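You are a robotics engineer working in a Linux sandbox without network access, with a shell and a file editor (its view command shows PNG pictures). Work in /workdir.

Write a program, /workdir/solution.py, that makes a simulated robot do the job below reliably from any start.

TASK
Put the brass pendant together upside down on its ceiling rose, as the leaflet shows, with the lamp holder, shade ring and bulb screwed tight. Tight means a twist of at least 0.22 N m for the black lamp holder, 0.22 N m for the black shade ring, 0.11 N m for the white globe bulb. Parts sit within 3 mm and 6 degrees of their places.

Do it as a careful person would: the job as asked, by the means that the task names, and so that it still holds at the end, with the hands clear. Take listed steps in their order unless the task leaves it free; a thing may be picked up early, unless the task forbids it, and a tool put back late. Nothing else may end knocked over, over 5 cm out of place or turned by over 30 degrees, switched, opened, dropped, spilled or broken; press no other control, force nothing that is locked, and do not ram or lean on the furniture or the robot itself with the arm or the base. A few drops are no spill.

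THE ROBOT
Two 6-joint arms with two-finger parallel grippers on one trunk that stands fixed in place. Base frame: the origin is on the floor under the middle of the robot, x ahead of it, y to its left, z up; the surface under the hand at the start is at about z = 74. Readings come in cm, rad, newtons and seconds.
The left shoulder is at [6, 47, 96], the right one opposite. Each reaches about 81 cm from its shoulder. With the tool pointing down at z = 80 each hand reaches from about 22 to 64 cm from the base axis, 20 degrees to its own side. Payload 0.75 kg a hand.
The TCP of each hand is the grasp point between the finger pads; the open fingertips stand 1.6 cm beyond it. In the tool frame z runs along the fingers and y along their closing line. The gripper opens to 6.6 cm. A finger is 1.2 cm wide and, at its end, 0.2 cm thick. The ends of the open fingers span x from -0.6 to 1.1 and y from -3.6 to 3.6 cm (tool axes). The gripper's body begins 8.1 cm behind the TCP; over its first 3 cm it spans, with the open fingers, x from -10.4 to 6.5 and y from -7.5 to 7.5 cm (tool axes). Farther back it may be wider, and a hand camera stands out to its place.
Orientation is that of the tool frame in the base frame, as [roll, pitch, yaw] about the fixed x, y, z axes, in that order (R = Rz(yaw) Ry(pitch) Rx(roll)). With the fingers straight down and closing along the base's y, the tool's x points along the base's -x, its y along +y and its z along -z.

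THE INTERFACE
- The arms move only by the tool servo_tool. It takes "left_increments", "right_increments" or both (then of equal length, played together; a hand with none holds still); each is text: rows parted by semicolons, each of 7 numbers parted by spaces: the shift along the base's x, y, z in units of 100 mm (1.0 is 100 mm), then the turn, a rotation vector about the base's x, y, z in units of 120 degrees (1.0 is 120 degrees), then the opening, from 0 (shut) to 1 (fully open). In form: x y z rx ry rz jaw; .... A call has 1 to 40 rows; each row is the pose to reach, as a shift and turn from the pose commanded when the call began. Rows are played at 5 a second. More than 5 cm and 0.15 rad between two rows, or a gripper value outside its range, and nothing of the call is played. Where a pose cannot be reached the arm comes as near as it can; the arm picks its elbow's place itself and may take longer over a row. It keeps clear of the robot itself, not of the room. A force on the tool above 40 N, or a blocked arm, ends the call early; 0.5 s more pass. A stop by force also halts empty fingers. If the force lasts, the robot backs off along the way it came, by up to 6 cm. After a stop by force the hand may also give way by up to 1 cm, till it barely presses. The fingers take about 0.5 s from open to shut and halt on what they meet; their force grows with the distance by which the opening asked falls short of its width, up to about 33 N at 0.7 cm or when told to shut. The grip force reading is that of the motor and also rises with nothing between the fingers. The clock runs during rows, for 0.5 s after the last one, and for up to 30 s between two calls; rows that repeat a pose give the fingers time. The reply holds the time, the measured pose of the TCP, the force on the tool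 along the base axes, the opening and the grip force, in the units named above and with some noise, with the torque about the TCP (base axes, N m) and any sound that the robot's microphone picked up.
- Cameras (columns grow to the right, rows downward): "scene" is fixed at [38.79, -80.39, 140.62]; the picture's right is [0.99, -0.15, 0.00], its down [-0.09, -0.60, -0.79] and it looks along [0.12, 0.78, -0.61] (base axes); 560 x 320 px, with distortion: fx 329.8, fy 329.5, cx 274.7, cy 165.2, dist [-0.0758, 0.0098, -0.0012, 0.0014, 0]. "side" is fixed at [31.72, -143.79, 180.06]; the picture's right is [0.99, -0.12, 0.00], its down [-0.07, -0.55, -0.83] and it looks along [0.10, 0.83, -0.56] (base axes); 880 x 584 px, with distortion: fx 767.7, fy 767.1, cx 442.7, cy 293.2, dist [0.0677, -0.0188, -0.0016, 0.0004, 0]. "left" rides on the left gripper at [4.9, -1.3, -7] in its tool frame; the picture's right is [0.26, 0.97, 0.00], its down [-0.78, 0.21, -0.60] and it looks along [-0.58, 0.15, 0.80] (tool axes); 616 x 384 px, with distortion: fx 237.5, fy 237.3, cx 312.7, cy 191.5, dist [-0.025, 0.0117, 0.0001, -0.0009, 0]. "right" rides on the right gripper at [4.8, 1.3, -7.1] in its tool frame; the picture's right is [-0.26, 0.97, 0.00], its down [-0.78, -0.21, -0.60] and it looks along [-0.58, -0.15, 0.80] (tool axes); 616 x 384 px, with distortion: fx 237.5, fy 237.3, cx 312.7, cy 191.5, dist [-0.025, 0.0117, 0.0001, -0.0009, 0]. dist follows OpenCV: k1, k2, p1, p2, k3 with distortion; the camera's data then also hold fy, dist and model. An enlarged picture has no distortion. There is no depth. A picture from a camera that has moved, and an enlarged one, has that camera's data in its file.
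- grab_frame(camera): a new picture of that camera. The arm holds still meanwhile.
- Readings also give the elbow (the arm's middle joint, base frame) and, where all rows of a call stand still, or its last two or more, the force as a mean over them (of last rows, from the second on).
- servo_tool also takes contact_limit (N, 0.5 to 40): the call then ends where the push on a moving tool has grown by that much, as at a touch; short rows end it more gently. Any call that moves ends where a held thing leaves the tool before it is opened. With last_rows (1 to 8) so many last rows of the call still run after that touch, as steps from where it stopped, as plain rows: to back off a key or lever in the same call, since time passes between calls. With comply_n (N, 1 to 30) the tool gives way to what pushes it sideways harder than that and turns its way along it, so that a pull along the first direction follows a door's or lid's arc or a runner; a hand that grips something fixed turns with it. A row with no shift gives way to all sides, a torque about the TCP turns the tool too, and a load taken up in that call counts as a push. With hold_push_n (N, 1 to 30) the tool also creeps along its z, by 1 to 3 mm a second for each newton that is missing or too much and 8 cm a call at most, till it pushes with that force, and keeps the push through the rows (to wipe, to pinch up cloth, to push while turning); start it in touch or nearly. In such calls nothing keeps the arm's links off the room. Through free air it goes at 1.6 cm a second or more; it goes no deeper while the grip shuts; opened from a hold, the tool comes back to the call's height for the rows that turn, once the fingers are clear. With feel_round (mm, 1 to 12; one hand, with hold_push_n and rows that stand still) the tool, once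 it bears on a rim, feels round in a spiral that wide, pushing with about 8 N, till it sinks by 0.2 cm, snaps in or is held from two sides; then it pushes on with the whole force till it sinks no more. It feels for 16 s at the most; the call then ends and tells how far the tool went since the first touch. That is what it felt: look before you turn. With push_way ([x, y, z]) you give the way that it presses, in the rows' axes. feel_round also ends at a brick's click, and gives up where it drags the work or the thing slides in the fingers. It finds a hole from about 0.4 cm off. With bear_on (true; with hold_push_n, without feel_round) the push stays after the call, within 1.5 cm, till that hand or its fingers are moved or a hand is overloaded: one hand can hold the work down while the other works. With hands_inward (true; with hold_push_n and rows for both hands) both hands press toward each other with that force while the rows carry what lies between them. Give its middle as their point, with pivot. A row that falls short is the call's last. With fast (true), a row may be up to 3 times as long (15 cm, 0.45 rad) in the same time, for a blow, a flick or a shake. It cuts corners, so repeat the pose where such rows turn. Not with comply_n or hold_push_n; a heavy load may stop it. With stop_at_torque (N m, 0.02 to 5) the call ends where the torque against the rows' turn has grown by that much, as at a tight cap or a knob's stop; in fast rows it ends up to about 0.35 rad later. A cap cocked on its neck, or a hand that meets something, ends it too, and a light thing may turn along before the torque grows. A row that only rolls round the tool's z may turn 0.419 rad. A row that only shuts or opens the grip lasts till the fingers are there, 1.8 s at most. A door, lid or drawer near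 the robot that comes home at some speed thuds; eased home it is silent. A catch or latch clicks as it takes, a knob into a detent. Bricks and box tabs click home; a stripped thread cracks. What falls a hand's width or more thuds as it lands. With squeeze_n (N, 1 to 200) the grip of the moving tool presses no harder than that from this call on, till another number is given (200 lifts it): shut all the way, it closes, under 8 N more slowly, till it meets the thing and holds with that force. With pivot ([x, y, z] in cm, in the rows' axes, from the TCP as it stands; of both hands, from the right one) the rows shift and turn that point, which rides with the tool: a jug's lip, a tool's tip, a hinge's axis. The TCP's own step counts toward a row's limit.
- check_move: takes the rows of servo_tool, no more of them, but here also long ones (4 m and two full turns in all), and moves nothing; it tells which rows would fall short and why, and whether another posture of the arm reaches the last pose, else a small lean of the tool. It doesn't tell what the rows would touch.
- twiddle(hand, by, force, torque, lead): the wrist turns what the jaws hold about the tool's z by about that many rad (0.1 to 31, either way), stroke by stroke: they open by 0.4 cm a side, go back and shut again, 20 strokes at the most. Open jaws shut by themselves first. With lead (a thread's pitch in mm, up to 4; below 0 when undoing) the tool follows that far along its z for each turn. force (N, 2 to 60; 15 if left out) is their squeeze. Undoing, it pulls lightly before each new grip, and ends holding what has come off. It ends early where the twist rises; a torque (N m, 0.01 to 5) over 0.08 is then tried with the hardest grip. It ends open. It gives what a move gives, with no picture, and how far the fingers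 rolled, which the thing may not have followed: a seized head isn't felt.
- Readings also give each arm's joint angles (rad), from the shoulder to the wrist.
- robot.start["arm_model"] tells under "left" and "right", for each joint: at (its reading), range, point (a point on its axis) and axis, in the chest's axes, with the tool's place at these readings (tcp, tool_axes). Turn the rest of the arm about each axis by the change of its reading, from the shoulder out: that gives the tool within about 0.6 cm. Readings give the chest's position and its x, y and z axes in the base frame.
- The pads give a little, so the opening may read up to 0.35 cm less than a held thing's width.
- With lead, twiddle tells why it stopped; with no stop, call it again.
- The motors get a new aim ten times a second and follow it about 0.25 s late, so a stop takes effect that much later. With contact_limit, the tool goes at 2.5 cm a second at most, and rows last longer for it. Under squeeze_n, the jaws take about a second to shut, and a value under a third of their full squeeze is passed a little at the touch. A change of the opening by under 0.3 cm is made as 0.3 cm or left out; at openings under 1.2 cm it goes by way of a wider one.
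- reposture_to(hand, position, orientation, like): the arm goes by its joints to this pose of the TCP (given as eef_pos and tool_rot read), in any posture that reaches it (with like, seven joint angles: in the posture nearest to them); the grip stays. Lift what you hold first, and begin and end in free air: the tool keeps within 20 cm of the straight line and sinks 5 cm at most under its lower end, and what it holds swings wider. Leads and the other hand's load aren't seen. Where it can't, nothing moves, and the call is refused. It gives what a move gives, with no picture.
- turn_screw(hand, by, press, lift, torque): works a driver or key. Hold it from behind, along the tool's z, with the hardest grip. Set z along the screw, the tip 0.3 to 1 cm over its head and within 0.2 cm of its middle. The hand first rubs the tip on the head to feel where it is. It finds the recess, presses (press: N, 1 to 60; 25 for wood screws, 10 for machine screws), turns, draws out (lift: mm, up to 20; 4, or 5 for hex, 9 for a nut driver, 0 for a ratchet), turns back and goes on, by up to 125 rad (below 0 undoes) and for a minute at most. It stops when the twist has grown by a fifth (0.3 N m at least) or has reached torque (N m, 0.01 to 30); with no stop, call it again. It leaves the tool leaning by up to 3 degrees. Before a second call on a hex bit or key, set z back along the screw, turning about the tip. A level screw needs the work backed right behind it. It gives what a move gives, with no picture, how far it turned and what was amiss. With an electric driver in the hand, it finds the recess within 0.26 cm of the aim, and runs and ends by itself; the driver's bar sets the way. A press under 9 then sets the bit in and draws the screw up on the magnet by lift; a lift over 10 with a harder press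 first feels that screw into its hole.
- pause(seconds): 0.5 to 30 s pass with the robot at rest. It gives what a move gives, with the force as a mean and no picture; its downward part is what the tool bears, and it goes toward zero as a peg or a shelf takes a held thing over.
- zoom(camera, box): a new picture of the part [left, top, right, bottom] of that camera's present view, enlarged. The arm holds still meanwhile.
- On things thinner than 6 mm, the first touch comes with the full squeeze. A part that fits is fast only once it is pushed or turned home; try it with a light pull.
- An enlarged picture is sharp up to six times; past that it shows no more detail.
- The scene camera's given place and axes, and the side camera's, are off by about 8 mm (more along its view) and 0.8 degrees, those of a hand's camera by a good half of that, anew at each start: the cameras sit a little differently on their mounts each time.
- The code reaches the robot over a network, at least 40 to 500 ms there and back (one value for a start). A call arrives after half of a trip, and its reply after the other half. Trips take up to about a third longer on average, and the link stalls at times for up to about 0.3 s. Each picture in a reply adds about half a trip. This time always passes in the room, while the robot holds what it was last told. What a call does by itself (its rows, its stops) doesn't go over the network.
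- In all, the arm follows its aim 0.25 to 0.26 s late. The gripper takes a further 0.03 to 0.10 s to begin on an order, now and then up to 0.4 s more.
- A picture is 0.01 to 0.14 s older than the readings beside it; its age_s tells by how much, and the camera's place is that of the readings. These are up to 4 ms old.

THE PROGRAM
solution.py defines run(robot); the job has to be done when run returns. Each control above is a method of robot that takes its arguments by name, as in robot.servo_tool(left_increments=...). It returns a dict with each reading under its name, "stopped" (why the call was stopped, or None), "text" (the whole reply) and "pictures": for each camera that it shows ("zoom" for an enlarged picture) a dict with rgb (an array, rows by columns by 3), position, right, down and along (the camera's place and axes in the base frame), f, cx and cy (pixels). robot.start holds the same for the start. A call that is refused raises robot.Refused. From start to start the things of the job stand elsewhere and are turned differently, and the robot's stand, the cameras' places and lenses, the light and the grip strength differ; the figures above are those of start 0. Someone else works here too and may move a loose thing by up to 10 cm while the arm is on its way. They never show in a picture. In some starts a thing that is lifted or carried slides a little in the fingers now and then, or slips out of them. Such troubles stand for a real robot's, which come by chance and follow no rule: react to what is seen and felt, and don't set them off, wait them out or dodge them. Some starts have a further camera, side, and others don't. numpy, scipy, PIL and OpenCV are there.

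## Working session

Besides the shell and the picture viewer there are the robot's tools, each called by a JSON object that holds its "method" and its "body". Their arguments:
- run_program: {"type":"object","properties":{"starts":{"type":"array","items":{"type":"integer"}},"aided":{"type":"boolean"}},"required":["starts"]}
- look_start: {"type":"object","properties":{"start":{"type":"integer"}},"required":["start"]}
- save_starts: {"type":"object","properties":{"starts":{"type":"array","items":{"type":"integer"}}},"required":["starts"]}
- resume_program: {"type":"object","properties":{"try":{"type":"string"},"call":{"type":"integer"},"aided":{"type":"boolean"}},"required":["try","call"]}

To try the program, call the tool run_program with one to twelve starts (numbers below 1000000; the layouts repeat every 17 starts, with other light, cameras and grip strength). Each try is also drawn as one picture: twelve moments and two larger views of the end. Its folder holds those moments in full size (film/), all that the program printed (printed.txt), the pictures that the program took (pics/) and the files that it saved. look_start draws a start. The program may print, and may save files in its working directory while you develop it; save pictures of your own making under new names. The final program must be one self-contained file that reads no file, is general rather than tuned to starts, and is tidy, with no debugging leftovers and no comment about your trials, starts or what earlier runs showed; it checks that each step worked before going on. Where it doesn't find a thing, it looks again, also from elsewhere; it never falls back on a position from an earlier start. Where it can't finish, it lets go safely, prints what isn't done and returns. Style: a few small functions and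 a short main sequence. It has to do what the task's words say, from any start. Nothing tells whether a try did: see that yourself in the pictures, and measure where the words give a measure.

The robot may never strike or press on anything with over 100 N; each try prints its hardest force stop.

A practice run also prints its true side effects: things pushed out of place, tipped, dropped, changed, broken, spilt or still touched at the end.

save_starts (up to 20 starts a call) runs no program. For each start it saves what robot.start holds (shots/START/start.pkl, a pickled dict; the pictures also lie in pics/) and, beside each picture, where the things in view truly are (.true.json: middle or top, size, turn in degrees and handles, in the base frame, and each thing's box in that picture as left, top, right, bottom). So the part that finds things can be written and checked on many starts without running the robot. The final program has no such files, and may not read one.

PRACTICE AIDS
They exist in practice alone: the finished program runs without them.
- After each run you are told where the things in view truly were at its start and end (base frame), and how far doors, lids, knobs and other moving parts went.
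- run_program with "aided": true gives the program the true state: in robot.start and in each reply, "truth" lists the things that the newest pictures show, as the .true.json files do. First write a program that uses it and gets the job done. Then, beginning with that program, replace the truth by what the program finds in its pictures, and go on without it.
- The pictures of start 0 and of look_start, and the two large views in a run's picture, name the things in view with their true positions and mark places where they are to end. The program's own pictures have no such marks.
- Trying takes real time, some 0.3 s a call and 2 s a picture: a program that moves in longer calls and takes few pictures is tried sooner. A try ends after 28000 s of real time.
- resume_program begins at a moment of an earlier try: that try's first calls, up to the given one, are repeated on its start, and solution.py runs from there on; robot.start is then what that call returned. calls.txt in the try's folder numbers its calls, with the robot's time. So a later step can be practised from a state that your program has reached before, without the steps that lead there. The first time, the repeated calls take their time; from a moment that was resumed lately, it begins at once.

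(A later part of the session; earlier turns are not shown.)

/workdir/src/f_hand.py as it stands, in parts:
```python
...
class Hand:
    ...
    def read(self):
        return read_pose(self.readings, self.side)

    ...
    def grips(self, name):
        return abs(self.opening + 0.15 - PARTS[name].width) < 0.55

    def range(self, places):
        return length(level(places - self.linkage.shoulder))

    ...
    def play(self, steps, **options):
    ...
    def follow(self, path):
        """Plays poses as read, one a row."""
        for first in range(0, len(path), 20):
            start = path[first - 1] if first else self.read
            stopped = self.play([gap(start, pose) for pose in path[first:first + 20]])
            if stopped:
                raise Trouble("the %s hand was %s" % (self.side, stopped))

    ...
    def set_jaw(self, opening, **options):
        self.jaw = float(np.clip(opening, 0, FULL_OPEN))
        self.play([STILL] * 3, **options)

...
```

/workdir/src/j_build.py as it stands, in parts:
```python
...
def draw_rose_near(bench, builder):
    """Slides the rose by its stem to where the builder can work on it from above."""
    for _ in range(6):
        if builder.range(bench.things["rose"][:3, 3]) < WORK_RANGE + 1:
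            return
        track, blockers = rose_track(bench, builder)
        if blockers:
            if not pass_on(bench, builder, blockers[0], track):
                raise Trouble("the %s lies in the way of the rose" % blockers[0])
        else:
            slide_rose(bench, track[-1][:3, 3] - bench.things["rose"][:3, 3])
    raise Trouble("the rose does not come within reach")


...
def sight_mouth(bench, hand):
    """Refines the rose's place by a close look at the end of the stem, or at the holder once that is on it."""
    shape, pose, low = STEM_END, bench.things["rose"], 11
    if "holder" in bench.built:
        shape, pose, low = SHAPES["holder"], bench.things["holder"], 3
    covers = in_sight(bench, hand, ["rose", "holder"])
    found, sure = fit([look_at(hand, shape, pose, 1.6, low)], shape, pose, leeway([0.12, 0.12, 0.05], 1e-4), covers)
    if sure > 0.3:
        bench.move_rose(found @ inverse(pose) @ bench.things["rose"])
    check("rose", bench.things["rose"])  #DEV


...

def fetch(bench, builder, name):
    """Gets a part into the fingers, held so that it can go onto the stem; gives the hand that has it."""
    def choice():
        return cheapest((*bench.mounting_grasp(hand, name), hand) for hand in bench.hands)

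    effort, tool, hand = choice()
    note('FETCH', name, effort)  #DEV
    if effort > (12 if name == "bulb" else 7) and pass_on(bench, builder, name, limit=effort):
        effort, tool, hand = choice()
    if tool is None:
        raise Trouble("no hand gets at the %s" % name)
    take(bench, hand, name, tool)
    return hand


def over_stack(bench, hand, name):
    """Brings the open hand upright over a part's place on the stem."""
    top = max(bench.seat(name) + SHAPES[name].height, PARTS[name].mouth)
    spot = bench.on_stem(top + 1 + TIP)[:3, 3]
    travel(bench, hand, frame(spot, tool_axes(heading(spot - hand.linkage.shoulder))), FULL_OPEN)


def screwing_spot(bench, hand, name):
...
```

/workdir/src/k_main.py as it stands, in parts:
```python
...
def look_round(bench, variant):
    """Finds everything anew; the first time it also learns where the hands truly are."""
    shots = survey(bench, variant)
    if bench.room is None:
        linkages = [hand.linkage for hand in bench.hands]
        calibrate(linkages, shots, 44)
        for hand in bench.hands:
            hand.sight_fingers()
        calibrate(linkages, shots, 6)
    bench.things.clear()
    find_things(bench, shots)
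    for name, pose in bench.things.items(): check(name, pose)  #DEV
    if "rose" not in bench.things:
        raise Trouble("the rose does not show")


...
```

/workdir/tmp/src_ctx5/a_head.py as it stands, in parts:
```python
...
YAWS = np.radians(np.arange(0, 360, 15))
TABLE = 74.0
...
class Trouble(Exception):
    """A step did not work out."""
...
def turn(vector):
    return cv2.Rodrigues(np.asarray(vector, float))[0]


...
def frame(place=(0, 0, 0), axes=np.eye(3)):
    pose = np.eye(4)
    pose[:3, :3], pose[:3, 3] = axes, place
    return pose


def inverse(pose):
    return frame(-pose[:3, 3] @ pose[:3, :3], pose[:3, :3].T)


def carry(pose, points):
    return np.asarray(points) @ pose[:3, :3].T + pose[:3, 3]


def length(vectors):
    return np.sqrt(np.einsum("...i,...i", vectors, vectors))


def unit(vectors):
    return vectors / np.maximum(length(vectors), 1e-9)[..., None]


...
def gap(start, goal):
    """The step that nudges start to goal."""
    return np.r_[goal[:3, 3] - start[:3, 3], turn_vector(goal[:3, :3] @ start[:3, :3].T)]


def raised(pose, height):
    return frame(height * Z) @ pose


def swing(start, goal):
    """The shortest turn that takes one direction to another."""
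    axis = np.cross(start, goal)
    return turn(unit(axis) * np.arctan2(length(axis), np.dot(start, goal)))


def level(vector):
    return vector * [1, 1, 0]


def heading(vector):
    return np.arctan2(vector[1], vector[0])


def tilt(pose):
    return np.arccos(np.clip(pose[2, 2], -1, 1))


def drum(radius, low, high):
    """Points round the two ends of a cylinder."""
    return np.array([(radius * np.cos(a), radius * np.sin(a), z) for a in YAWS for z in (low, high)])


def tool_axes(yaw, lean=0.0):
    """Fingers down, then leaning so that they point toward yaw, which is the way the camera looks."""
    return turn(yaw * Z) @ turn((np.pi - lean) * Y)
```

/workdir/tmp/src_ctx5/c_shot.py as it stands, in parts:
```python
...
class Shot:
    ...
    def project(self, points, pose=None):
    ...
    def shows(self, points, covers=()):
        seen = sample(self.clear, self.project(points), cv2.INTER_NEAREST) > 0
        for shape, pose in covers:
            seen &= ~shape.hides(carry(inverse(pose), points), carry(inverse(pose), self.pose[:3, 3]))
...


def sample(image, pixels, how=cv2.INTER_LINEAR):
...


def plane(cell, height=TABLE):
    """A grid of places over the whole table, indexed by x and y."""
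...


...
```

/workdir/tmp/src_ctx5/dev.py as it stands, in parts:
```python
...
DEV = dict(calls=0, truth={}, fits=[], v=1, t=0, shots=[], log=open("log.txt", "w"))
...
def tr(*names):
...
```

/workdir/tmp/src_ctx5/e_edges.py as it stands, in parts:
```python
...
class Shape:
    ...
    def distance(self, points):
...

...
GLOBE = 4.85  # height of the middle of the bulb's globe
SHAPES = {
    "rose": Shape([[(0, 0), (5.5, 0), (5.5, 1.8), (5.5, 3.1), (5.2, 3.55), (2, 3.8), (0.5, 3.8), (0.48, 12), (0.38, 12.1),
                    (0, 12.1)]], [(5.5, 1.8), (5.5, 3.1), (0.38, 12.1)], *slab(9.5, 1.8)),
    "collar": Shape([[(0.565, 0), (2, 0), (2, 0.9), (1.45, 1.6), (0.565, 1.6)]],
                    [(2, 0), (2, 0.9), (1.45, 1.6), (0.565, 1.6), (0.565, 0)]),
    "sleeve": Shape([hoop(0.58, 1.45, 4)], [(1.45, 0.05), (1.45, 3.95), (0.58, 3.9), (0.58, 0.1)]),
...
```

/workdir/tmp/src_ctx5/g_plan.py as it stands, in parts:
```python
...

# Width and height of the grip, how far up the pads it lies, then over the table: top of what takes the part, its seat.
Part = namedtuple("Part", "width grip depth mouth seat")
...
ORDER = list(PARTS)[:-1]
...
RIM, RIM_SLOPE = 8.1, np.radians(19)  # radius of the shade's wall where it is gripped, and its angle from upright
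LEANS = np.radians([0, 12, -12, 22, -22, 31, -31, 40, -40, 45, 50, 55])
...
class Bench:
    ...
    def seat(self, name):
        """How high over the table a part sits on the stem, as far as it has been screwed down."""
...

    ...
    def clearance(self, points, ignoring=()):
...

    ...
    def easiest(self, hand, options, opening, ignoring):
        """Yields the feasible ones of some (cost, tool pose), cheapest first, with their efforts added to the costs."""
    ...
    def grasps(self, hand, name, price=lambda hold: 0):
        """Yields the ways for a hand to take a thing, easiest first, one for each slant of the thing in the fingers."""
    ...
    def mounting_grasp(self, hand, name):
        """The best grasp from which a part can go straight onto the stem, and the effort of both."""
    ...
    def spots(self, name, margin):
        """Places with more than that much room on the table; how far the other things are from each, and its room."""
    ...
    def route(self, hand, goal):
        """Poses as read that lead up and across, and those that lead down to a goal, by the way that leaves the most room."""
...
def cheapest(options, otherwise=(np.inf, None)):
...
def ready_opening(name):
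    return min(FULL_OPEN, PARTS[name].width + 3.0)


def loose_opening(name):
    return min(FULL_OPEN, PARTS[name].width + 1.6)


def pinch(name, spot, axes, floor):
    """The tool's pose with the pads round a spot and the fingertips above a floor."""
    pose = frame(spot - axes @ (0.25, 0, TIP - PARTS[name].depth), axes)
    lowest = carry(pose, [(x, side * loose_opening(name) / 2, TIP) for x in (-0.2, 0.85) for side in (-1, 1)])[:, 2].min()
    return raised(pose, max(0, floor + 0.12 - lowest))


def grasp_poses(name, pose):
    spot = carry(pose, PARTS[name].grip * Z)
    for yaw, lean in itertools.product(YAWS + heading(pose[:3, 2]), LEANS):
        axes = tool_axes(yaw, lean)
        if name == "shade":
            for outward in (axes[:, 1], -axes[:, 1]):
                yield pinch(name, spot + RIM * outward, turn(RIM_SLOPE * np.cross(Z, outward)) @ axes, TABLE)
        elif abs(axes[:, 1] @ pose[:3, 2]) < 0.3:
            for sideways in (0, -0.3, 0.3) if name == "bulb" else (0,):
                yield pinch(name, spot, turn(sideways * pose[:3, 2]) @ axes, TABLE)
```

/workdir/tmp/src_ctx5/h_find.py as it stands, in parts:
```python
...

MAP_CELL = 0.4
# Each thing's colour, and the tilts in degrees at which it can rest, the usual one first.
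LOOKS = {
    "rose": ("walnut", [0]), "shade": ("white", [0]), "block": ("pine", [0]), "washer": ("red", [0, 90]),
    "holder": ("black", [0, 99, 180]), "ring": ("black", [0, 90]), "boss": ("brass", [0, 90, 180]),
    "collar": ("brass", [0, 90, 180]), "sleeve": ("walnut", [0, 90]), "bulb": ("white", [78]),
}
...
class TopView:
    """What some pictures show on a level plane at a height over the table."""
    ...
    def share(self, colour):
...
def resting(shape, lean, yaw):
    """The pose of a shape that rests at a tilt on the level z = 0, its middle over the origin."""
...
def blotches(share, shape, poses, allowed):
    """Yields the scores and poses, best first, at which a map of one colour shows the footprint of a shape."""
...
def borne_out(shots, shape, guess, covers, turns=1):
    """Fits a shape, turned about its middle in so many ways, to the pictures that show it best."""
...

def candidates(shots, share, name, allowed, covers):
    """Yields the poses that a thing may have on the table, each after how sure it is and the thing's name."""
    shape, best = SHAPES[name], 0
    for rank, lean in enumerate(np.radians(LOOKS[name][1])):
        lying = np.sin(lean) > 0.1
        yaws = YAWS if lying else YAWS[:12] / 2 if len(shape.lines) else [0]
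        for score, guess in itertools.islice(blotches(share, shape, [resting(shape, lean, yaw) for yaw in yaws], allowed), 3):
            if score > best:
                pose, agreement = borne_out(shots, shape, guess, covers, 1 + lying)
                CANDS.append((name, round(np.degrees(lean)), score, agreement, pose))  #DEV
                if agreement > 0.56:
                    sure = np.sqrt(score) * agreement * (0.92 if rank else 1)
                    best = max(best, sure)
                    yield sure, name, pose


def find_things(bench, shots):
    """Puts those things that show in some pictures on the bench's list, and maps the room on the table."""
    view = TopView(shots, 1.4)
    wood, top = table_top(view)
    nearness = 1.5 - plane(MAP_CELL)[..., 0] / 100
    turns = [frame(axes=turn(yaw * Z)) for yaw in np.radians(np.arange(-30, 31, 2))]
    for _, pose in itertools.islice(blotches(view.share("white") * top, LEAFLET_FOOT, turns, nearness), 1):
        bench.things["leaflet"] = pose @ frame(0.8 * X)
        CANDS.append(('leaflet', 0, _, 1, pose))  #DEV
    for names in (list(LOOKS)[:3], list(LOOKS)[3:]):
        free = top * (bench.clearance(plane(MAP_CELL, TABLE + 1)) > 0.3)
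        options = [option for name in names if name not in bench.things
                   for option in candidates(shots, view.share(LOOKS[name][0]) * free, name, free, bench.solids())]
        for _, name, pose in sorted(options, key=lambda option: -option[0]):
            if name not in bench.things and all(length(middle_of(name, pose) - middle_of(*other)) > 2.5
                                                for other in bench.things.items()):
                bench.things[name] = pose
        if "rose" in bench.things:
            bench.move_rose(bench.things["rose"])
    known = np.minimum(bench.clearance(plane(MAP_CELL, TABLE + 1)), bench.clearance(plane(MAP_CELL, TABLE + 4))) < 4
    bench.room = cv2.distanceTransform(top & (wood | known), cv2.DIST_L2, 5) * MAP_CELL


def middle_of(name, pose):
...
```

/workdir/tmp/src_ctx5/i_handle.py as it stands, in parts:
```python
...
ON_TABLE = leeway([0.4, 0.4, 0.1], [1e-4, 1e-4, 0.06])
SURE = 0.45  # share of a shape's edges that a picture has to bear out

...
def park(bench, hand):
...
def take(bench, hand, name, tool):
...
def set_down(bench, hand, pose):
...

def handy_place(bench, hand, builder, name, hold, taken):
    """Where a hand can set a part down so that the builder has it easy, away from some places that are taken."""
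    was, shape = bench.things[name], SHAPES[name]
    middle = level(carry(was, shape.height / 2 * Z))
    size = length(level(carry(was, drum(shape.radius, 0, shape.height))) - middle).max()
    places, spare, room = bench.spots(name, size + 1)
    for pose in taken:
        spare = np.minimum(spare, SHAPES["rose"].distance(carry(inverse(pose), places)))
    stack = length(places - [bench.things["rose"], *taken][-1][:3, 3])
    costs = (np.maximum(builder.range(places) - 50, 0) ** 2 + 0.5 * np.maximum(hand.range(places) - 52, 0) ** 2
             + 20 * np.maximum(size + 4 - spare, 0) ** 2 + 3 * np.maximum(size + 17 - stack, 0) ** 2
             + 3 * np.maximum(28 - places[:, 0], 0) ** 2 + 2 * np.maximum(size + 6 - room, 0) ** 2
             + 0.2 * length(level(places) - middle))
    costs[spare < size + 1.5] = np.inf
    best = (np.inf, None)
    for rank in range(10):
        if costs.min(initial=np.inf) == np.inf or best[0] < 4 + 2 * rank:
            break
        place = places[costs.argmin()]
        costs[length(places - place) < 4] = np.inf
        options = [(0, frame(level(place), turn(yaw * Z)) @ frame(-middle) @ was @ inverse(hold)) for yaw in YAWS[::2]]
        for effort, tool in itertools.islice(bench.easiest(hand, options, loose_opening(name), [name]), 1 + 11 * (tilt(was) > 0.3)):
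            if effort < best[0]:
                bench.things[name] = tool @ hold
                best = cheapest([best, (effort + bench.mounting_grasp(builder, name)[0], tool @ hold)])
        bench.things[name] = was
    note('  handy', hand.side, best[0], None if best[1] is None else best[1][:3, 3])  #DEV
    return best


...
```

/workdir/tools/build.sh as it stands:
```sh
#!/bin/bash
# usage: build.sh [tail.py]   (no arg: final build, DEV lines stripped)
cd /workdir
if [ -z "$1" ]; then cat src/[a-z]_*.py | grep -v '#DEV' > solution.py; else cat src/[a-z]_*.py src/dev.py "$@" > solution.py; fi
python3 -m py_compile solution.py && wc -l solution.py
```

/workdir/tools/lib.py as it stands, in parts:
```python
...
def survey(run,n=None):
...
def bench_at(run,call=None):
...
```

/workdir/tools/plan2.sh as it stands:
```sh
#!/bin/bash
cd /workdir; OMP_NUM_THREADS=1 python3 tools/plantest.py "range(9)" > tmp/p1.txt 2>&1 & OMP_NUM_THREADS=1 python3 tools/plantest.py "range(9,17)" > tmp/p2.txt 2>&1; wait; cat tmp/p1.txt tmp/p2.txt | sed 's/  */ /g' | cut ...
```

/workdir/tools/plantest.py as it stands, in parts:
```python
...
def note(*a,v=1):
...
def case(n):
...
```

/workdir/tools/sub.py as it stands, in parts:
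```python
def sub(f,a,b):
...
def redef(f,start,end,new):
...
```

```bash
cd /workdir && python3 - <<'E'
import sys; sys.path.insert(0,'tools')
from sub import *
redef('g_plan.py','# Width and height of the grip','ORDER =','''# Width where gripped and at most, height of the grip, how far up the pads it lies;
# then, over the table, the top of what takes the part and its seat.
Part = namedtuple("Part", "width span grip depth mouth seat")
PARTS = {
    "collar": Part(4.0, 4.0, 0.6, 0.45, 12.1, 3.8),
    "sleeve": Part(2.9, 2.9, 2.4, 0.7, 12.1, 5.4),
    "boss": Part(5.4, 5.4, 1.05, 0.6, 12.1, 9.4),
    "holder": Part(3.9, 5.0, 3.0, 0.8, 12.1, 11.0),
    "shade": Part(0.2, 0.2, 3.3, 0.8, 15.6, 12.2),
    "washer": Part(5.4, 5.4, 0.5, 0.4, 15.6, 12.45),
    "ring": Part(5.4, 5.4, 0.65, 0.45, 15.6, 13.3),
    "bulb": Part(4.5, 4.5, GLOBE, 1.1, 15.6, 13.85),
    "rose": Part(1.0, 1.0, 5.4, 0.8, None, None),
}
FLANGE = 0.6  # height of the grip on a holder that stands on its head
''')
sub('g_plan.py','PARTS[name].width + 3.0','PARTS[name].span + 3.0')
sub('g_plan.py','PARTS[name].width + 1.6','PARTS[name].span + 1.6')
sub('f_hand.py','return abs(self.opening + 0.15 - PARTS[name].width) < 0.55','return PARTS[name].width - 0.7 < self.opening < PARTS[name].span + 0.4')
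redef('g_plan.py','def grasp_poses',None,'''def grasp_poses(name, pose):
    axis = pose[:3, 2]
    spot = carry(pose, (FLANGE if name == "holder" and axis[2] < -0.7 else PARTS[name].grip) * Z)
    for yaw, lean in itertools.product(YAWS + heading(axis), LEANS):
        axes = tool_axes(yaw, lean)
        if name == "shade":
            axes = swing(Z, axis) @ axes
            for outward in (axes[:, 1], -axes[:, 1]):
                yield pinch(name, spot + RIM * outward, turn(RIM_SLOPE * np.cross(axis, outward)) @ axes)
        elif abs(axes[:, 1] @ axis) < 0.3:
            if name != "bulb":
                axes = swing(axes[:, 1], np.cross(axis, np.cross(axes[:, 1], axis))) @ axes
            for sideways in (0, -0.3, 0.3) if abs(axis[2]) < 0.5 else (0,):
                yield pinch(name, spot, turn(sideways * axis) @ axes)


''')
sub('g_plan.py','''def pinch(name, spot, axes, floor):
    """The tool's pose with the pads round a spot and the fingertips above a floor."""''','''def pinch(name, spot, axes):
    """The tool's pose with the pads round a spot and the fingertips above the table."""''')
sub('g_plan.py','max(0, floor + 0.12 - lowest)','max(0, TABLE + 0.12 - lowest)')
redef('i_handle.py','def handy_place',None,'''def tilts(name, pose):
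    """The tilts at which a part can be set down from a pose: one step nearer upright, and as it is."""
    return [lean for lean in np.radians(LOOKS[name][1]) if -0.8 < tilt(pose) - lean < 2]


def laid(name, pose, hold, lean):
    """How a part that was taken from a pose can be rested at a tilt on the level z = 0."""
    way = pose[:3, 2] if abs(pose[2, 2]) < 0.7 else -(pose @ inverse(hold))[:3, 2]
    rest = resting(SHAPES[name], lean, heading(way))
    return frame(rest[:3, 3], swing(pose[:3, 2], rest[:3, 2]) @ pose[:3, :3])


def good_spots(bench, hand, builder, name, size, taken):
    """Yields free places on the table, the handiest first, away from some poses that the rose is to take."""
    places, spare, room = bench.spots(name, size + 1)
    for pose in taken:
        spare = np.minimum(spare, SHAPES["rose"].distance(carry(inverse(pose), places)))
    stack = length(places - [bench.things["rose"], *taken][-1][:3, 3])
    costs = (np.maximum(builder.range(places) - 50, 0) ** 2 + 0.5 * np.maximum(hand.range(places) - 52, 0) ** 2
             + 20 * np.maximum(size + 4 - spare, 0) ** 2 + 3 * np.maximum(size + 17 - stack, 0) ** 2
             + 3 * np.maximum(28 - places[:, 0], 0) ** 2 + 2 * np.maximum(size + 6 - room, 0) ** 2
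             + 0.2 * length(level(places - bench.things[name][:3, 3])))
    costs[spare < size + 1.5] = np.inf
    while costs.min(initial=np.inf) < np.inf:
        place = places[costs.argmin()]
        costs[length(places - place) < 4] = np.inf
        yield place


def handy_place(bench, hand, builder, name, hold, lean, taken):
    """Where a hand can set a part down at a tilt so that the builder has it easy, after the effort of both."""
    was, shape = bench.things[name], SHAPES[name]
    rest = laid(name, was, hold, lean)
    size = length(level(carry(rest, drum(shape.radius, 0, shape.height)))).max()
    best = (np.inf, None)
    for rank, place in zip(range(10), good_spots(bench, hand, builder, name, size, taken)):
        options = [(0, frame(place, turn(yaw * Z)) @ rest @ inverse(hold)) for yaw in YAWS[::2]]
        ways = bench.easiest(hand, options, loose_opening(name), [name])
        for effort, tool in itertools.islice(ways, None if np.sin(lean) > 0.1 else 1):
            if effort < best[0]:
                bench.things[name] = tool @ hold
                prospect = min(bench.mounting_grasp(builder, name)[0], DETOUR * (1 + lean))
                best = cheapest([best, (effort + prospect, tool @ hold)])
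        bench.things[name] = was
        if best[0] < 6 + 2 * rank:
            break
    note('  handy', hand.side, np.degrees(lean), best[0], None if best[1] is None else best[1][:3, 3])  #DEV
    return best


def pass_on(bench, builder, name, lean, taken=(), limit=np.inf):
    """Moves a part, with whichever hand gets at it best, to rest at a tilt where the builder's effort is under a limit."""
    pose = bench.things[name]

    def price(hold):
        slant = np.pi - tilt(laid(name, pose, hold, lean) @ inverse(hold))
        return 4 * slant ** 2 if slant < 1.1 else np.inf

    options = [(*option, hand) for hand in bench.hands for option in itertools.islice(bench.grasps(hand, name, price), 5)]
    for _, tool, hand in sorted(options, key=lambda option: option[0]):
        effort, place = handy_place(bench, hand, builder, name, inverse(tool) @ pose, lean, taken)
        if effort < limit:
            take(bench, hand, name, tool)
            set_down(bench, hand, place)
            return True
    return False


''')
sub('i_handle.py','''SURE = 0.45''','''DETOUR = 25  # the effort reckoned for a part that has to be moved once more
SURE = 0.45''')
sub('j_build.py','if not pass_on(bench, builder, blockers[0], track):','if not pass_on(bench, builder, blockers[0], tilts(blockers[0], bench.things[blockers[0]])[-1], track):')
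redef('j_build.py','def fetch','def over_stack','''def fetch(bench, builder, name):
    """Gets a part into the fingers, held so that it can go onto the stem; gives the hand that has it.

    A part that has fallen over is first stood up, and one that lies awkwardly is moved."""
    easy = 12 if name == "bulb" else 7
    for _ in range(6):
        effort, tool, hand = cheapest((*bench.mounting_grasp(hand, name), hand) for hand in bench.hands)
        note('FETCH', name, effort)  #DEV
        *nearer, same = tilts(name, bench.things[name])
        if nearer and pass_on(bench, builder, name, nearer[0]):
            continue
        if effort > easy and pass_on(bench, builder, name, same, limit=effort):
            easy = DETOUR
        elif tool is None:
            break
        else:
            take(bench, hand, name, tool)
            return hand
    raise Trouble("no hand gets at the %s" % name)


''')
E
cat > exp/drop.py <<'E'
# deliberate drops, to practise the recovery
DROPS = dict(collar=1, sleeve=1, boss=1, holder=1, shade=1, washer=1, ring=1, bulb=1)
SHARE, TIPPED = (0.15, 0.6), 0.7
_travel = travel
def travel(bench, hand, goal, opening=None):
    name = hand.load
    if DROPS.get(name):
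        DROPS[name] -= 1
        rng = np.random.default_rng(int(abs(hand.read[0, 3]) * 1000))
        for other in bench.hands:
            if other is not hand: park(bench, other)
        across, _ = bench.route(hand, goal)
        k = max(2, int(len(across) * rng.uniform(*SHARE)))
        hand.follow(across[:k])
        turning = hand.read[:3, 1] * rng.uniform(-1, 1) * (TIPPED if name not in ("shade", "bulb") else 0.01)
        if hand.pose[2, 3] > 84: hand.play([np.r_[0, 0, 0, turning * s] for s in np.linspace(.15, 1, 7)])
        hand.jaw = min(6.6, hand.opening + 0.5)
        way = unit(level(gap(hand.pose, goal)[:3]))
        hand.play([np.r_[way * s, 0, 0, 0] for s in (1.5, 3, 4, 4)])
        hand.load = None
        hand.set_jaw(0); hand.robot.pause(seconds=3)
        note('DROPPED', hand.pose[:3, 3], tr(name))
        raise Trouble("the %s slipped out of the fingers" % name)
    _travel(bench, hand, goal, opening)
E
cat > tools/falltest.py <<'E'
# dry run of the recovery from fallen poses
exec(open('/workdir/tools/plantest.py').read().split("if __name__")[0])
for n in eval(sys.argv[1]):
    rng=np.random.default_rng(n)
    for name,lean in (('sleeve',90),('holder',99),('collar',180),('boss',180),('holder',180)):
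        bench=case(n); t=time.time(); print(n,name,lean,end='')
        builder = min(bench.hands, key=lambda hand: hand.range(bench.things["shade"][:3, 3]))
        so=sys.stdout; sys.stdout=open(os.devnull,'w'); draw_rose_near(bench,builder); sys.stdout=so
        p=bench.things[name][:3,3]; bench.things[name]=frame([p[0],p[1],TABLE])@resting(SHAPES[name],np.radians(lean),rng.uniform(0,6.28))
        print(' R%.0f'%min(h.range(p) for h in bench.hands),end='')
        try: fetch(bench,builder,name)
        except Trouble as e: print(' TROUBLE',e,end='')
        print('  %.0fs'%(time.time()-t),flush=True)
E
tools/build.sh exp/base.py && (OMP_NUM_THREADS=1 timeout 550 python3 tools/falltest.py "range(0,4)" > tmp/p1.txt 2>&1 & OMP_NUM_THREADS=1 timeout 550 python3 tools/falltest.py "range(4,8)" > tmp/p2.txt 2>&1; wait; cat tmp/p1.txt tmp/p2.txt)
```

```text
1714 solution.py
0 sleeve 90 R48 slee:L45 slee:R0  3s
0 holder 99 R52 hold:L0 hold:L-40 hold:R12  4s
0 collar 180 R41 coll:L45 coll:L0 coll:L-40 coll:R22  5s
0 boss 180 R51 boss:L-31 boss:R0 boss:R-40 boss:R0  4s
0 holder 180 R52 hold:L-40 hold:L-40 hold:R12  3s
1 sleeve 90 R53 slee:L45 slee:R0  1s
1 holder 99 R45 hold:L-38 hold:R0  1s
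1 collar 180 R41 coll:L45 coll:R0 coll:R50 coll:R0  3s
1 boss 180 R40 boss:L45 boss:R22 boss:R-40 boss:R0  3s
1 holder 180 R45 hold:L-40 hold:L0 hold:R40  3s
2 sleeve 90 R63 slee:L-31 slee:R0  1s
2 holder 99 R41 hold:R-40 hold:R0  1s
2 collar 180 R57 coll:R45 coll:R50 coll:R0  2s
2 boss 180 R72 boss:L45 boss:L-40 boss:R0  2s
2 holder 180 R41 hold:R-40 hold:R-40 hold:R0  2s
3 sleeve 90 R53 slee:L0 slee:R45 slee:R0  2s
3 holder 99 R57 hold:L12 hold:R-40 hold:R0  2s
3 collar 180 R66 coll:L-31 coll:R0 coll:R-40 coll:R0  3s
3 boss 180 R45 boss:L45 boss:L-40 boss:R12  2s
3 holder 180 R57 hold:R40 hold:R-40 hold:R0  2s
4 sleeve 90 R56 slee:R-29 slee:R0  1s
4 holder 99 R63 hold:L12 hold:R-40 hold:R0  2s
4 collar 180 R66 coll:L-31 coll:L-40 coll:R12  2s
4 boss 180 R43 boss:L45 boss:R0 boss:R50 boss:R0  3s
4 holder 180 R63 hold:R40 hold:R-38 hold:R0  2s
5 sleeve 90 R59 slee:L12 slee:R-31 slee:R0  3s
5 holder 99 R46 hold:L0 hold:R40  3s
5 collar 180 R58 coll:L45 coll:R0 coll:R-40 coll:R0  5s
5 boss 180 R37 boss:L45 boss:R-38 boss:R0  4s
5 holder 180 R46 hold:L-40 hold:R12 hold:R-40 hold:R0  8s
6 sleeve 90 R48 slee:L0 slee:L-31 slee:R0  4s
6 holder 99 R48 hold:L-40 hold:R12  1s
6 collar 180 R57 coll:L45 coll:R-40 coll:R0  2s
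6 boss 180 R51 boss:L45 boss:L-38 boss:R0  2s
6 holder 180 R48 hold:L-40 hold:R12 hold:R-40 hold:R0  4s
7 sleeve 90 R58 slee:R42 slee:R0  3s
7 holder 99 R45 hold:L0 hold:R50 hold:R0  4s
7 collar 180 R44 coll:L-31 coll:L0 coll:R50 coll:R0  5s
7 boss 180 R66 boss:L-31 boss:L0 boss:R50 boss:R0  4s
7 holder 180 R45 hold:L-40 hold:L0 hold:R50 hold:R0  5s
```

```bash
cd /workdir; tools/build.sh exp/base.py exp/drop.py
```

```text
1738 solution.py
```

{"method": "run_program", "body": {"starts": [47,48], "aided": true}}

```text
start 47: the program ran to its end; ended at 1899 s after 1120 calls; force stops 0; side effects: none; picture: runs/026_start47/film.png
truly, at the start (base frame, cm): pendant ceiling rose middle [39.2, -18.1, 80.0], turned 2.0 degrees; small brass collar middle [51.3, 0.9, 74.8], turned -25.0 degrees; walnut sleeve middle [58.7, 16.9, 76.0], turned 125.0 degrees; wide brass boss middle [33.8, 10.0, 74.8], turned 21.0 degrees; brass dome shade middle [47.4, -43.8, 76.1], turned 109.0 degrees; red heat washer middle [31.4, -34.1, 74.4], turned -79.0 degrees; black lamp holder middle [39.6, -1.5, 76.3], turned -83.0 degrees; black shade ring middle [25.9, -44.0, 74.6], turned -107.0 degrees; white globe bulb middle [49.6, 25.2, 76.0], turned 108.0 degrees; bulb block middle [47.0, 16.0, 75.0], turned -90.0 degrees
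truly, at the end (base frame, cm): pendant ceiling rose middle [39.2, -18.0, 80.0], turned 1.0 degrees; small brass collar middle [39.2, -18.1, 78.6], turned -118.0 degrees; walnut sleeve middle [39.2, -18.1, 81.4], turned -51.0 degrees; wide brass boss middle [39.2, -18.1, 84.2], turned 11.0 degrees; brass dome shade middle [39.3, -18.0, 88.3], turned 125.0 degrees; red heat washer middle [39.2, -18.1, 86.9], turned 25.0 degrees; black lamp holder middle [39.2, -18.0, 87.3], turned -114.0 degrees; black shade ring middle [22.1, -44.7, 74.6], turned -49.0 degrees; white globe bulb middle [49.6, 25.2, 76.0], turned 108.0 degrees
Setback: the collar slipped out of the fingers
Setback: the sleeve slipped out of the fingers
Setback: the boss slipped out of the fingers
Setback: the fingers do not hold the holder
Setback: the holder slipped out of the fingers
Setback: the shade slipped out of the fingers
Setback: the washer slipped out of the fingers
Setback: the rose does not show
Setback: the rose does not show
Setback: the ring slipped out of the fingers
Setback: the rose does not show
Setback: the rose does not show
Not done: the ring is not on, the bulb is not on, the ring is not tight, the bulb is not tight

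start 48: the program ran to its end; ended at 2012 s after 1073 calls; force stops 0; side effects: pend bulb on the floor; pend shade was dropped, not set down; pend cup was dropped, not set down; pend holder was dropped, not set down; picture: runs/026_start48/film.png
truly, at the start (base frame, cm): pendant ceiling rose middle [51.6, -1.8, 80.0], turned -90.0 degrees; small brass collar middle [36.4, 22.6, 74.8], turned 45.0 degrees; walnut sleeve middle [36.7, 5.8, 76.0], turned 66.0 degrees; wide brass boss middle [54.9, 43.1, 74.8], turned 58.0 degrees; brass dome shade middle [55.6, -27.5, 76.1], turned 167.0 degrees; red heat washer middle [38.3, -19.8, 74.4], turned -88.0 degrees; black lamp holder middle [43.9, 25.2, 76.3], turned -164.0 degrees; black shade ring middle [35.0, -28.6, 74.6], turned -112.0 degrees; white globe bulb middle [32.9, 11.8, 76.0], turned -179.0 degrees; bulb block middle [52.0, 31.0, 75.0], turned -90.0 degrees
truly, at the end (base frame, cm): pendant ceiling rose middle [34.5, -5.6, 80.0], turned -91.0 degrees; small brass collar middle [34.4, -5.5, 78.6], turned -14.0 degrees; walnut sleeve middle [34.5, -5.6, 81.4], turned 11.0 degrees; wide brass boss middle [34.4, -5.7, 84.2], turned 80.0 degrees; brass dome shade middle [34.5, -5.6, 88.3], turned -155.0 degrees; red heat washer middle [38.2, -19.8, 74.4], turned -88.0 degrees; black lamp holder middle [34.5, -5.6, 87.3], turned 90.0 degrees; black shade ring middle [35.0, -28.6, 74.6], turned -112.0 degrees; white globe bulb middle [41.0, 54.3, 3.2], turned -171.0 degrees; bulb block middle [51.2, 33.4, 75.0], turned -73.0 degrees
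Setback: the sleeve slipped out of the fingers
Setback: the collar slipped out of the fingers
Setback: the boss slipped out of the fingers
Setback: the boss is not where it should be
Setback: the holder slipped out of the fingers
Setback: the shade slipped out of the fingers
Setback: the washer slipped out of the fingers
Setback: the rose does not show
Setback: the rose does not show
Setback: the rose does not show
Not done: the washer is not on, the ring is not on, the bulb is not on, the ring is not tight, the bulb is not tight
```

```bash
cd /workdir; python3 tools/brief.py 026 | sed -e 's/ r[0-9] [0-9]*//g' | cut -c1-200; grep "vs truth \(bulb\|block\)" runs/026_start48/log.txt | head -0
```

```text
== 026_start47
54 collar:R22 {DROPPED [48.56 -3.21 91.68] collar [51.0, 0.4, 90.1] yaw -26.0 tilt 3}
!! 76 the collar slipped out of the fingers ERR collar [4.55 5.56 -15.3]
127 collar:R50 ERR collar [4.53 5.62 -15.24]
160 collar:R-40
193 collar:R0 d[-0.03 -0. -0.87]
235 sleeve:L12 {DROPPED [51.95 10. 92.8] sleeve [55.0, 15.6, 75.4] yaw -152.0 tilt 90}
!! 256 the sleeve slipped out of the fingers
305 sleeve:L-29
339 sleeve:R0 d[0.05 0.12 -0.7]
384 boss:R22 {DROPPED [34.65 6.16 89.31] boss [32.5, 8.2, 74.8] yaw 22.0 tilt 0}
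!! 403 the boss slipped out of the fingers
457 boss:R12 d[-0.03 0.12 -0.77]
500 holder:R12
!! 514 the fingers do not hold the holder <<STOP:stopped in row 1 (right hand): the held thing left the tool; the >>
!! 515 the holder slipped out of the fingers
566 holder:R12 d[-0.01 0.02 -0.7]T[.23 .24 .33 .34 .3 .37] F[2.4 2.0 10.9] yaw 1.0
682 shade:R0 {DROPPED [49.97 -48.09 87.02] shade [48.6, -46.3, 76.1] yaw 109.0 tilt 0}
!! 702 the shade slipped out of the fingers
755 shade:R0 d[-0.04 -0.07 -0.89]
796 washer:R0 {DROPPED [33.41 -30.81 91.27] washer [31.9, -34.1, 74.4] yaw -80.0 tilt 0}
!! 815 the washer slipped out of the fingers ERR boss [43.02 57.53 -7.51] ERR holder [39.57 54.14 -11.01]
!! 866 the rose does not show ERR holder [40.03 55.74 -11.]
!! 912 the rose does not show
962 washer:R0 d[0.07 0.05 -0.7]
1001 ring:R-12 {DROPPED [28.08 -40.4 92.84] ring [22.1, -44.7, 74.6] yaw -49.0 tilt 180}
!! 1021 the ring slipped out of the fingers ERR collar [43.06 57.74 -2.6]
!! 1072 the rose does not show
!! 1118 the rose does not show
== 026_start48
54 sleeve:L0 {DROPPED [39.02 8.65 89.92] sleeve [35.3, 9.8, 76.0] yaw 36.0 tilt 0}
!! 74 the sleeve slipped out of the fingers ERR bulb [44.11 -3.45 72.77]
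125 rose:L31 slid [-16.5 -3.59 0.] [15.1, -1.8, -0.4] 0.99 slid [-4.84 -2.94 0.] [5.8, 1.9, 0.6] 0.99 slid [-1.37 -0.93 0.] [3.7, 6.7, 2.4] 0.96 slid [-0.34 -0.37 0.] [3.7, 6.7, 2.4] 0.96 ERR rose [0.
144 collar:L12 {DROPPED [36.93 18.78 85.83] collar [37.6, 22.2, 74.8] yaw 49.0 tilt 0}
!! 163 the collar slipped out of the fingers
213 collar:L12 d[0.01 0.04 -0.98]
259 sleeve:L22 d[-0.08 -0.07 -0.81]
300 boss:L22 {DROPPED [53.51 22.1 92.] boss [54.0, 24.5, 74.8] yaw 165.0 tilt 180}
!! 321 the boss slipped out of the fingers
375 boss:L22
!! 379 the boss is not where it should be ERR bulb [43.98 -3.3 72.77]
428 boss:L-31
457 boss:L50
487 boss:R12 d[0.03 0.07 -0.85]
532 holder:L-22 {DROPPED [43.08 18.41 93.13] holder [37.3, 29.0, 76.3] yaw -123.0 tilt 180}
!! 553 the holder slipped out of the fingers ERR bulb [44.85 -3.55 72.78]
602 holder:L-40
633 holder:L49
665 holder:R12 d[0.01 0.02 -0.65]T[.22 .25 .27 .31 .39 .41] F[1.1 0.2 14.7] yaw -91.0
786 shade:R0 {DROPPED [48.66 -17.48 93.32] shade [54.6, -25.4, 76.1] yaw 162.0 tilt 0}
!! 806 the shade slipped out of the fingers
859 shade:R0 d[-0.06 0.03 -0.8]
903 washer:R-12 {DROPPED [37.87 -16.25 83.2] washer [38.2, -19.8, 74.4] yaw -88.0 tilt 0}
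!! 923 the washer slipped out of the fingers
!! 975 the rose does not show ERR bulb [43.54 -3.72 72.77]
!! 1021 the rose does not show ERR bulb [43.61 -3.71 72.77]
!! 1071 the rose does not show
```

```bash
cd /workdir && cat >> tools/lib.py <<'E'
def surveys(run):
    """the 22-picture surveys of a run"""
    d,K,S=survey(run); k=''.join(s.file.split('_')[-1][0] for s in S)
    return d,[S[m.start():m.end()] for m in re.finditer('l{11}r{11}',k)]
def topview(shots,h,cell=.25):
    g=plane(cell,TABLE+h); acc=0; W=0
    for s in shots:
        r=g-np.float32(s.pose[:3,3]); w=((r[...,2]/length(r)**2)**2*s.shows(g))[...,None]; acc=acc+w*sample(s.rgb,s.project(g)); W=W+w
    return (acc/(W+1e-12))[::-1,::-1,::-1].astype(np.uint8).copy()
CANDS=[]
E
cat > tmp/t.py <<'E'
exec(open('/workdir/tools/lib.py').read())
ims=[]
for run in ('026_start47','026_start48'):
    d,SS=surveys(run); print(len(SS))
    ims.append(np.hstack([topview(SS[-1],1.4),topview(SS[-1],15.8)]))
cv2.imwrite('/workdir/tmp/m.jpg',np.vstack(ims))
E
python3 tmp/t.py
```

```text
11
10
```

View /workdir/tmp/m.jpg

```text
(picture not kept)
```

```bash
cd /workdir && python3 - <<'E'
import sys; sys.path.insert(0,'tools')
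from sub import *
sub('h_find.py','''def candidates(shots, share, name, allowed, covers):
    """Yields the poses that a thing may have on the table, each after how sure it is and the thing's name."""''','''def candidates(shots, share, name, allowed, covers, height=0):
    """Yields the poses that a thing may have at a height over the table, each after how sure it is and its name."""''')
sub('h_find.py','''        for score, guess in itertools.islice(blotches(share, shape, [resting(shape, lean, yaw) for yaw in yaws], allowed), 3):
            if score > best:
                pose, agreement = borne_out(shots, shape, guess, covers, 1 + lying)''','''        poses = [resting(shape, lean, yaw) for yaw in yaws]
        for score, guess in itertools.islice(blotches(share, shape, poses, allowed), 3):
            if score > best:
                pose, agreement = borne_out(shots, shape, raised(guess, height), covers, 1 + lying)''')
sub('h_find.py','''def find_things(''','''def find_shaded_rose(bench, shots):
    """Finds the rose by the shade on its stem, which hides it from above."""
    seat = bench.seat("shade")
    shades = candidates(shots, TopView(shots, seat + 3.5).share("white"), "shade", 1, [], seat)
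    for _, _, shade in itertools.islice(shades, 1):
        covers = [(SHAPES["shade"], shade)]
        bench.things["rose"] = borne_out(shots, SHAPES["rose"], raised(shade, -seat), covers, len(YAWS))[0]
        bench.things["rose"][:2, 3] = shade[:2, 3]


def find_things(''')
sub('h_find.py','''    for names in (list(LOOKS)[:3], list(LOOKS)[3:]):
        free = top * (bench.clearance(plane(MAP_CELL, TABLE + 1)) > 0.3)
        options = [option for name in names if name not in bench.things
''','''    if "holder" in bench.built:
        find_shaded_rose(bench, shots)
    for names in (list(LOOKS)[:3], list(LOOKS)[3:]):
        free = top * (bench.clearance(plane(MAP_CELL, TABLE + 1)) > 0.3) * (plane(MAP_CELL)[..., 0] < FARTHEST)
        options = [option for name in names if name not in [*bench.things, *bench.built]
''')
sub('h_find.py','MAP_CELL = 0.4\n','MAP_CELL = 0.4\nFARTHEST = 76  # ahead of the robot; no hand gets at what lies beyond\n')
sub('k_main.py','''    bench.things.clear()
''','''    before, bench.things = bench.things, {}
''')
sub('k_main.py','''        raise Trouble("the rose does not show")''','''        bench.things = before
        raise Trouble("the rose does not show")''')
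E
cat > tmp/t.py <<'E'
exec(open('/workdir/tools/lib.py').read())
for run,n in (('026_start47',5),('026_start48',3)):
    d,SS=surveys(run)
    for S in SS[-n:]:
        b=bench_at(run); b.things={}; CANDS.clear(); t=time.time(); find_things(b,S)
        print('%.0fs'%(time.time()-t),[(round(float(c[2]),2),round(c[3],2)) for c in CANDS if c[0]=='shade'],b.things['rose'][:3,3],np.degrees(heading(b.things['rose'][:3,0])).round()%90,{k:middle_of(k,p)[:2].round(1).tolist() for k,p in b.things.items() if k not in b.built+['rose','leaflet']})
    b=bench_at(run); b.things={}; b.built=ORDER[:4]; CANDS.clear(); find_things(b,SS[-n-1]); print([(round(float(c[2]),2),round(c[3],2)) for c in CANDS if c[0]=='shade'],b.things['rose'][:3,3],b.things['shade'][:3,3])
E
python3 tmp/t.py | sed 's/np.float64//g'
```

```text
20s [(0.86, (0.73))] [ 39.44 -18.06  74.02] 1.0 {'block': [46.9, 15.9], 'bulb': [49.5, 25.0], 'ring': [26.2, -44.3]}
19s [(0.88, (0.71))] [ 39.39 -18.04  74.02] 2.0 {'block': [46.9, 15.9], 'bulb': [49.4, 25.0], 'ring': [26.2, -44.3]}
20s [(0.85, (0.72))] [ 39.44 -18.13  74.03] 2.0 {'block': [46.9, 15.9], 'bulb': [49.4, 25.0], 'ring': [26.2, -44.3]}
21s [(0.82, (0.69))] [ 39.44 -18.05  74.03] 2.0 {'block': [46.9, 15.9], 'bulb': [49.4, 25.0], 'ring': [22.3, -45.0]}
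22s [(0.84, (0.68))] [ 39.38 -18.    74.01] 1.0 {'block': [46.8, 15.9], 'bulb': [49.4, 25.1], 'ring': [22.3, -45.0]}
[(0.54, (0.04)), (0.52, (0.19)), (0.49, (0.39)), (0.64, (0.91))] [ 39.32 -18.2   74.01] [ 48.81 -46.48  74.  ]
27s [(0.8, (0.78))] [34.64 -5.67 74.01] 89.0 {'block': [51.3, 33.4], 'ring': [35.1, -28.7], 'washer': [38.3, -19.9]}
26s [(0.72, (0.76))] [34.6  -5.64 74.01] 89.0 {'block': [51.3, 33.4], 'washer': [38.3, -19.9], 'ring': [35.1, -28.7]}
26s [(0.82, (0.73))] [34.61 -5.73 74.  ] 89.0 {'block': [51.3, 33.4], 'ring': [35.1, -28.7], 'washer': [38.3, -19.9]}
[(0.49, (0.21)), (0.48, (0.22)), (0.46, (0.32)), (0.71, (0.88))] [34.57 -5.68 74.01] [ 54.68 -25.46  74.01]
```

```bash
cd /workdir; tools/build.sh exp/base.py && tools/plan2.sh
```

```text
1729 solution.py
0 track [ 42.4 -11.4 74. ] ['washer']
 wash:R0 rose:L40 coll:L40 slee:L40 boss:R0 hold:R40 shad:R0 wash:R0 ring:R0 bulb:L-31 7s
1 coll:L40 slee:R22 boss:R22 hold:R40 shad:R0 wash:R0 ring:R0 bulb:L-8 bulb:R-31 7s
2 coll:R12 slee:L22 slee:R0 boss:L45 boss:R0 hold:R0 shad:R0 wash:R0 ring:R0 bulb:L0 bulb:R-33 7s
3 coll:L22 coll:R0 slee:R0 boss:R22 hold:R22 shad:R0 wash:R0 ring:R0 bulb:L-22 6s
4 coll:L22 coll:R0 slee:R12 boss:L0 boss:R0 hold:R22 shad:R0 wash:R0 ring:R0 bulb:L0 bulb:R-33 8s
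5 track [ 41.2 -10.2 74. ] ['washer']
 wash:R0 rose:L31 coll:L31 slee:L31 boss:L31 hold:L31 shad:R0 wash:R0 ring:R0 bulb:L-33 7s
6 rose:R-12 coll:L12 coll:R0 slee:R12 boss:R31 hold:L0 hold:R0 shad:R0 wash:R-12 ring:R0 bulb:L22 bulb:R-29 9s
7 track [ 42.4 -11.4 74. ] ['washer']
 wash:R0 rose:R12 coll:L0 coll:R12 slee:R31 boss:L40 hold:R40 shad:R0 wash:R0 ring:R0 bulb:L22 bulb:R-31 8s
8 rose:R12 coll:L31 slee:R31 boss:L31 hold:L31 shad:R0 wash:R-12 ring:R0 bulb:L-33 5s
9 track [40. -9. 74.02] ['washer']
 wash:R0 rose:R12 coll:R12 slee:L31 boss:L31 hold:L31 shad:R0 wash:R0 ring:R0 bulb:L-20 7s
10 track [36.4 -6.6 74.01] ['sleeve']
 slee:R0 rose:L31 coll:L-22 slee:R0 boss:L22 hold:R22 shad:R0 wash:R0 ring:R0 bulb:L-16 6s
11 rose:L22 coll:L22 slee:L12 boss:L-12 hold:L12 shad:R0 wash:R0 ring:R0 bulb:L-40 5s
12 rose:R0 coll:L-22 slee:L-22 boss:L22 hold:L22 shad:R0 wash:R0 ring:R0 bulb:L-40 6s
13 coll:R22 slee:L12 slee:R0 boss:R22 hold:R12 shad:R0 wash:R0 ring:R-12 bulb:L-16 5s
14 track [35.2 -5.4 74.02] ['sleeve']
 slee:L0 rose:L31 coll:L12 slee:L12 boss:L22 hold:L-22 shad:R0 wash:R-12 ring:R0 bulb:L-40 7s
15 rose:R0 coll:L-22 slee:L22 boss:L-22 hold:L22 shad:R0 wash:R0 ring:R-12 bulb:R-40 6s
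16 track [35.2 -5.4 74.01] ['boss', 'washer']
 boss:L0 track [35.2 -5.4 74.01] ['washer']
 wash:R0 rose:R31 coll:L12 slee:L12 boss:R22 hold:L22 shad:R0 wash:R0 ring:R0 bulb:L-31 8s
```

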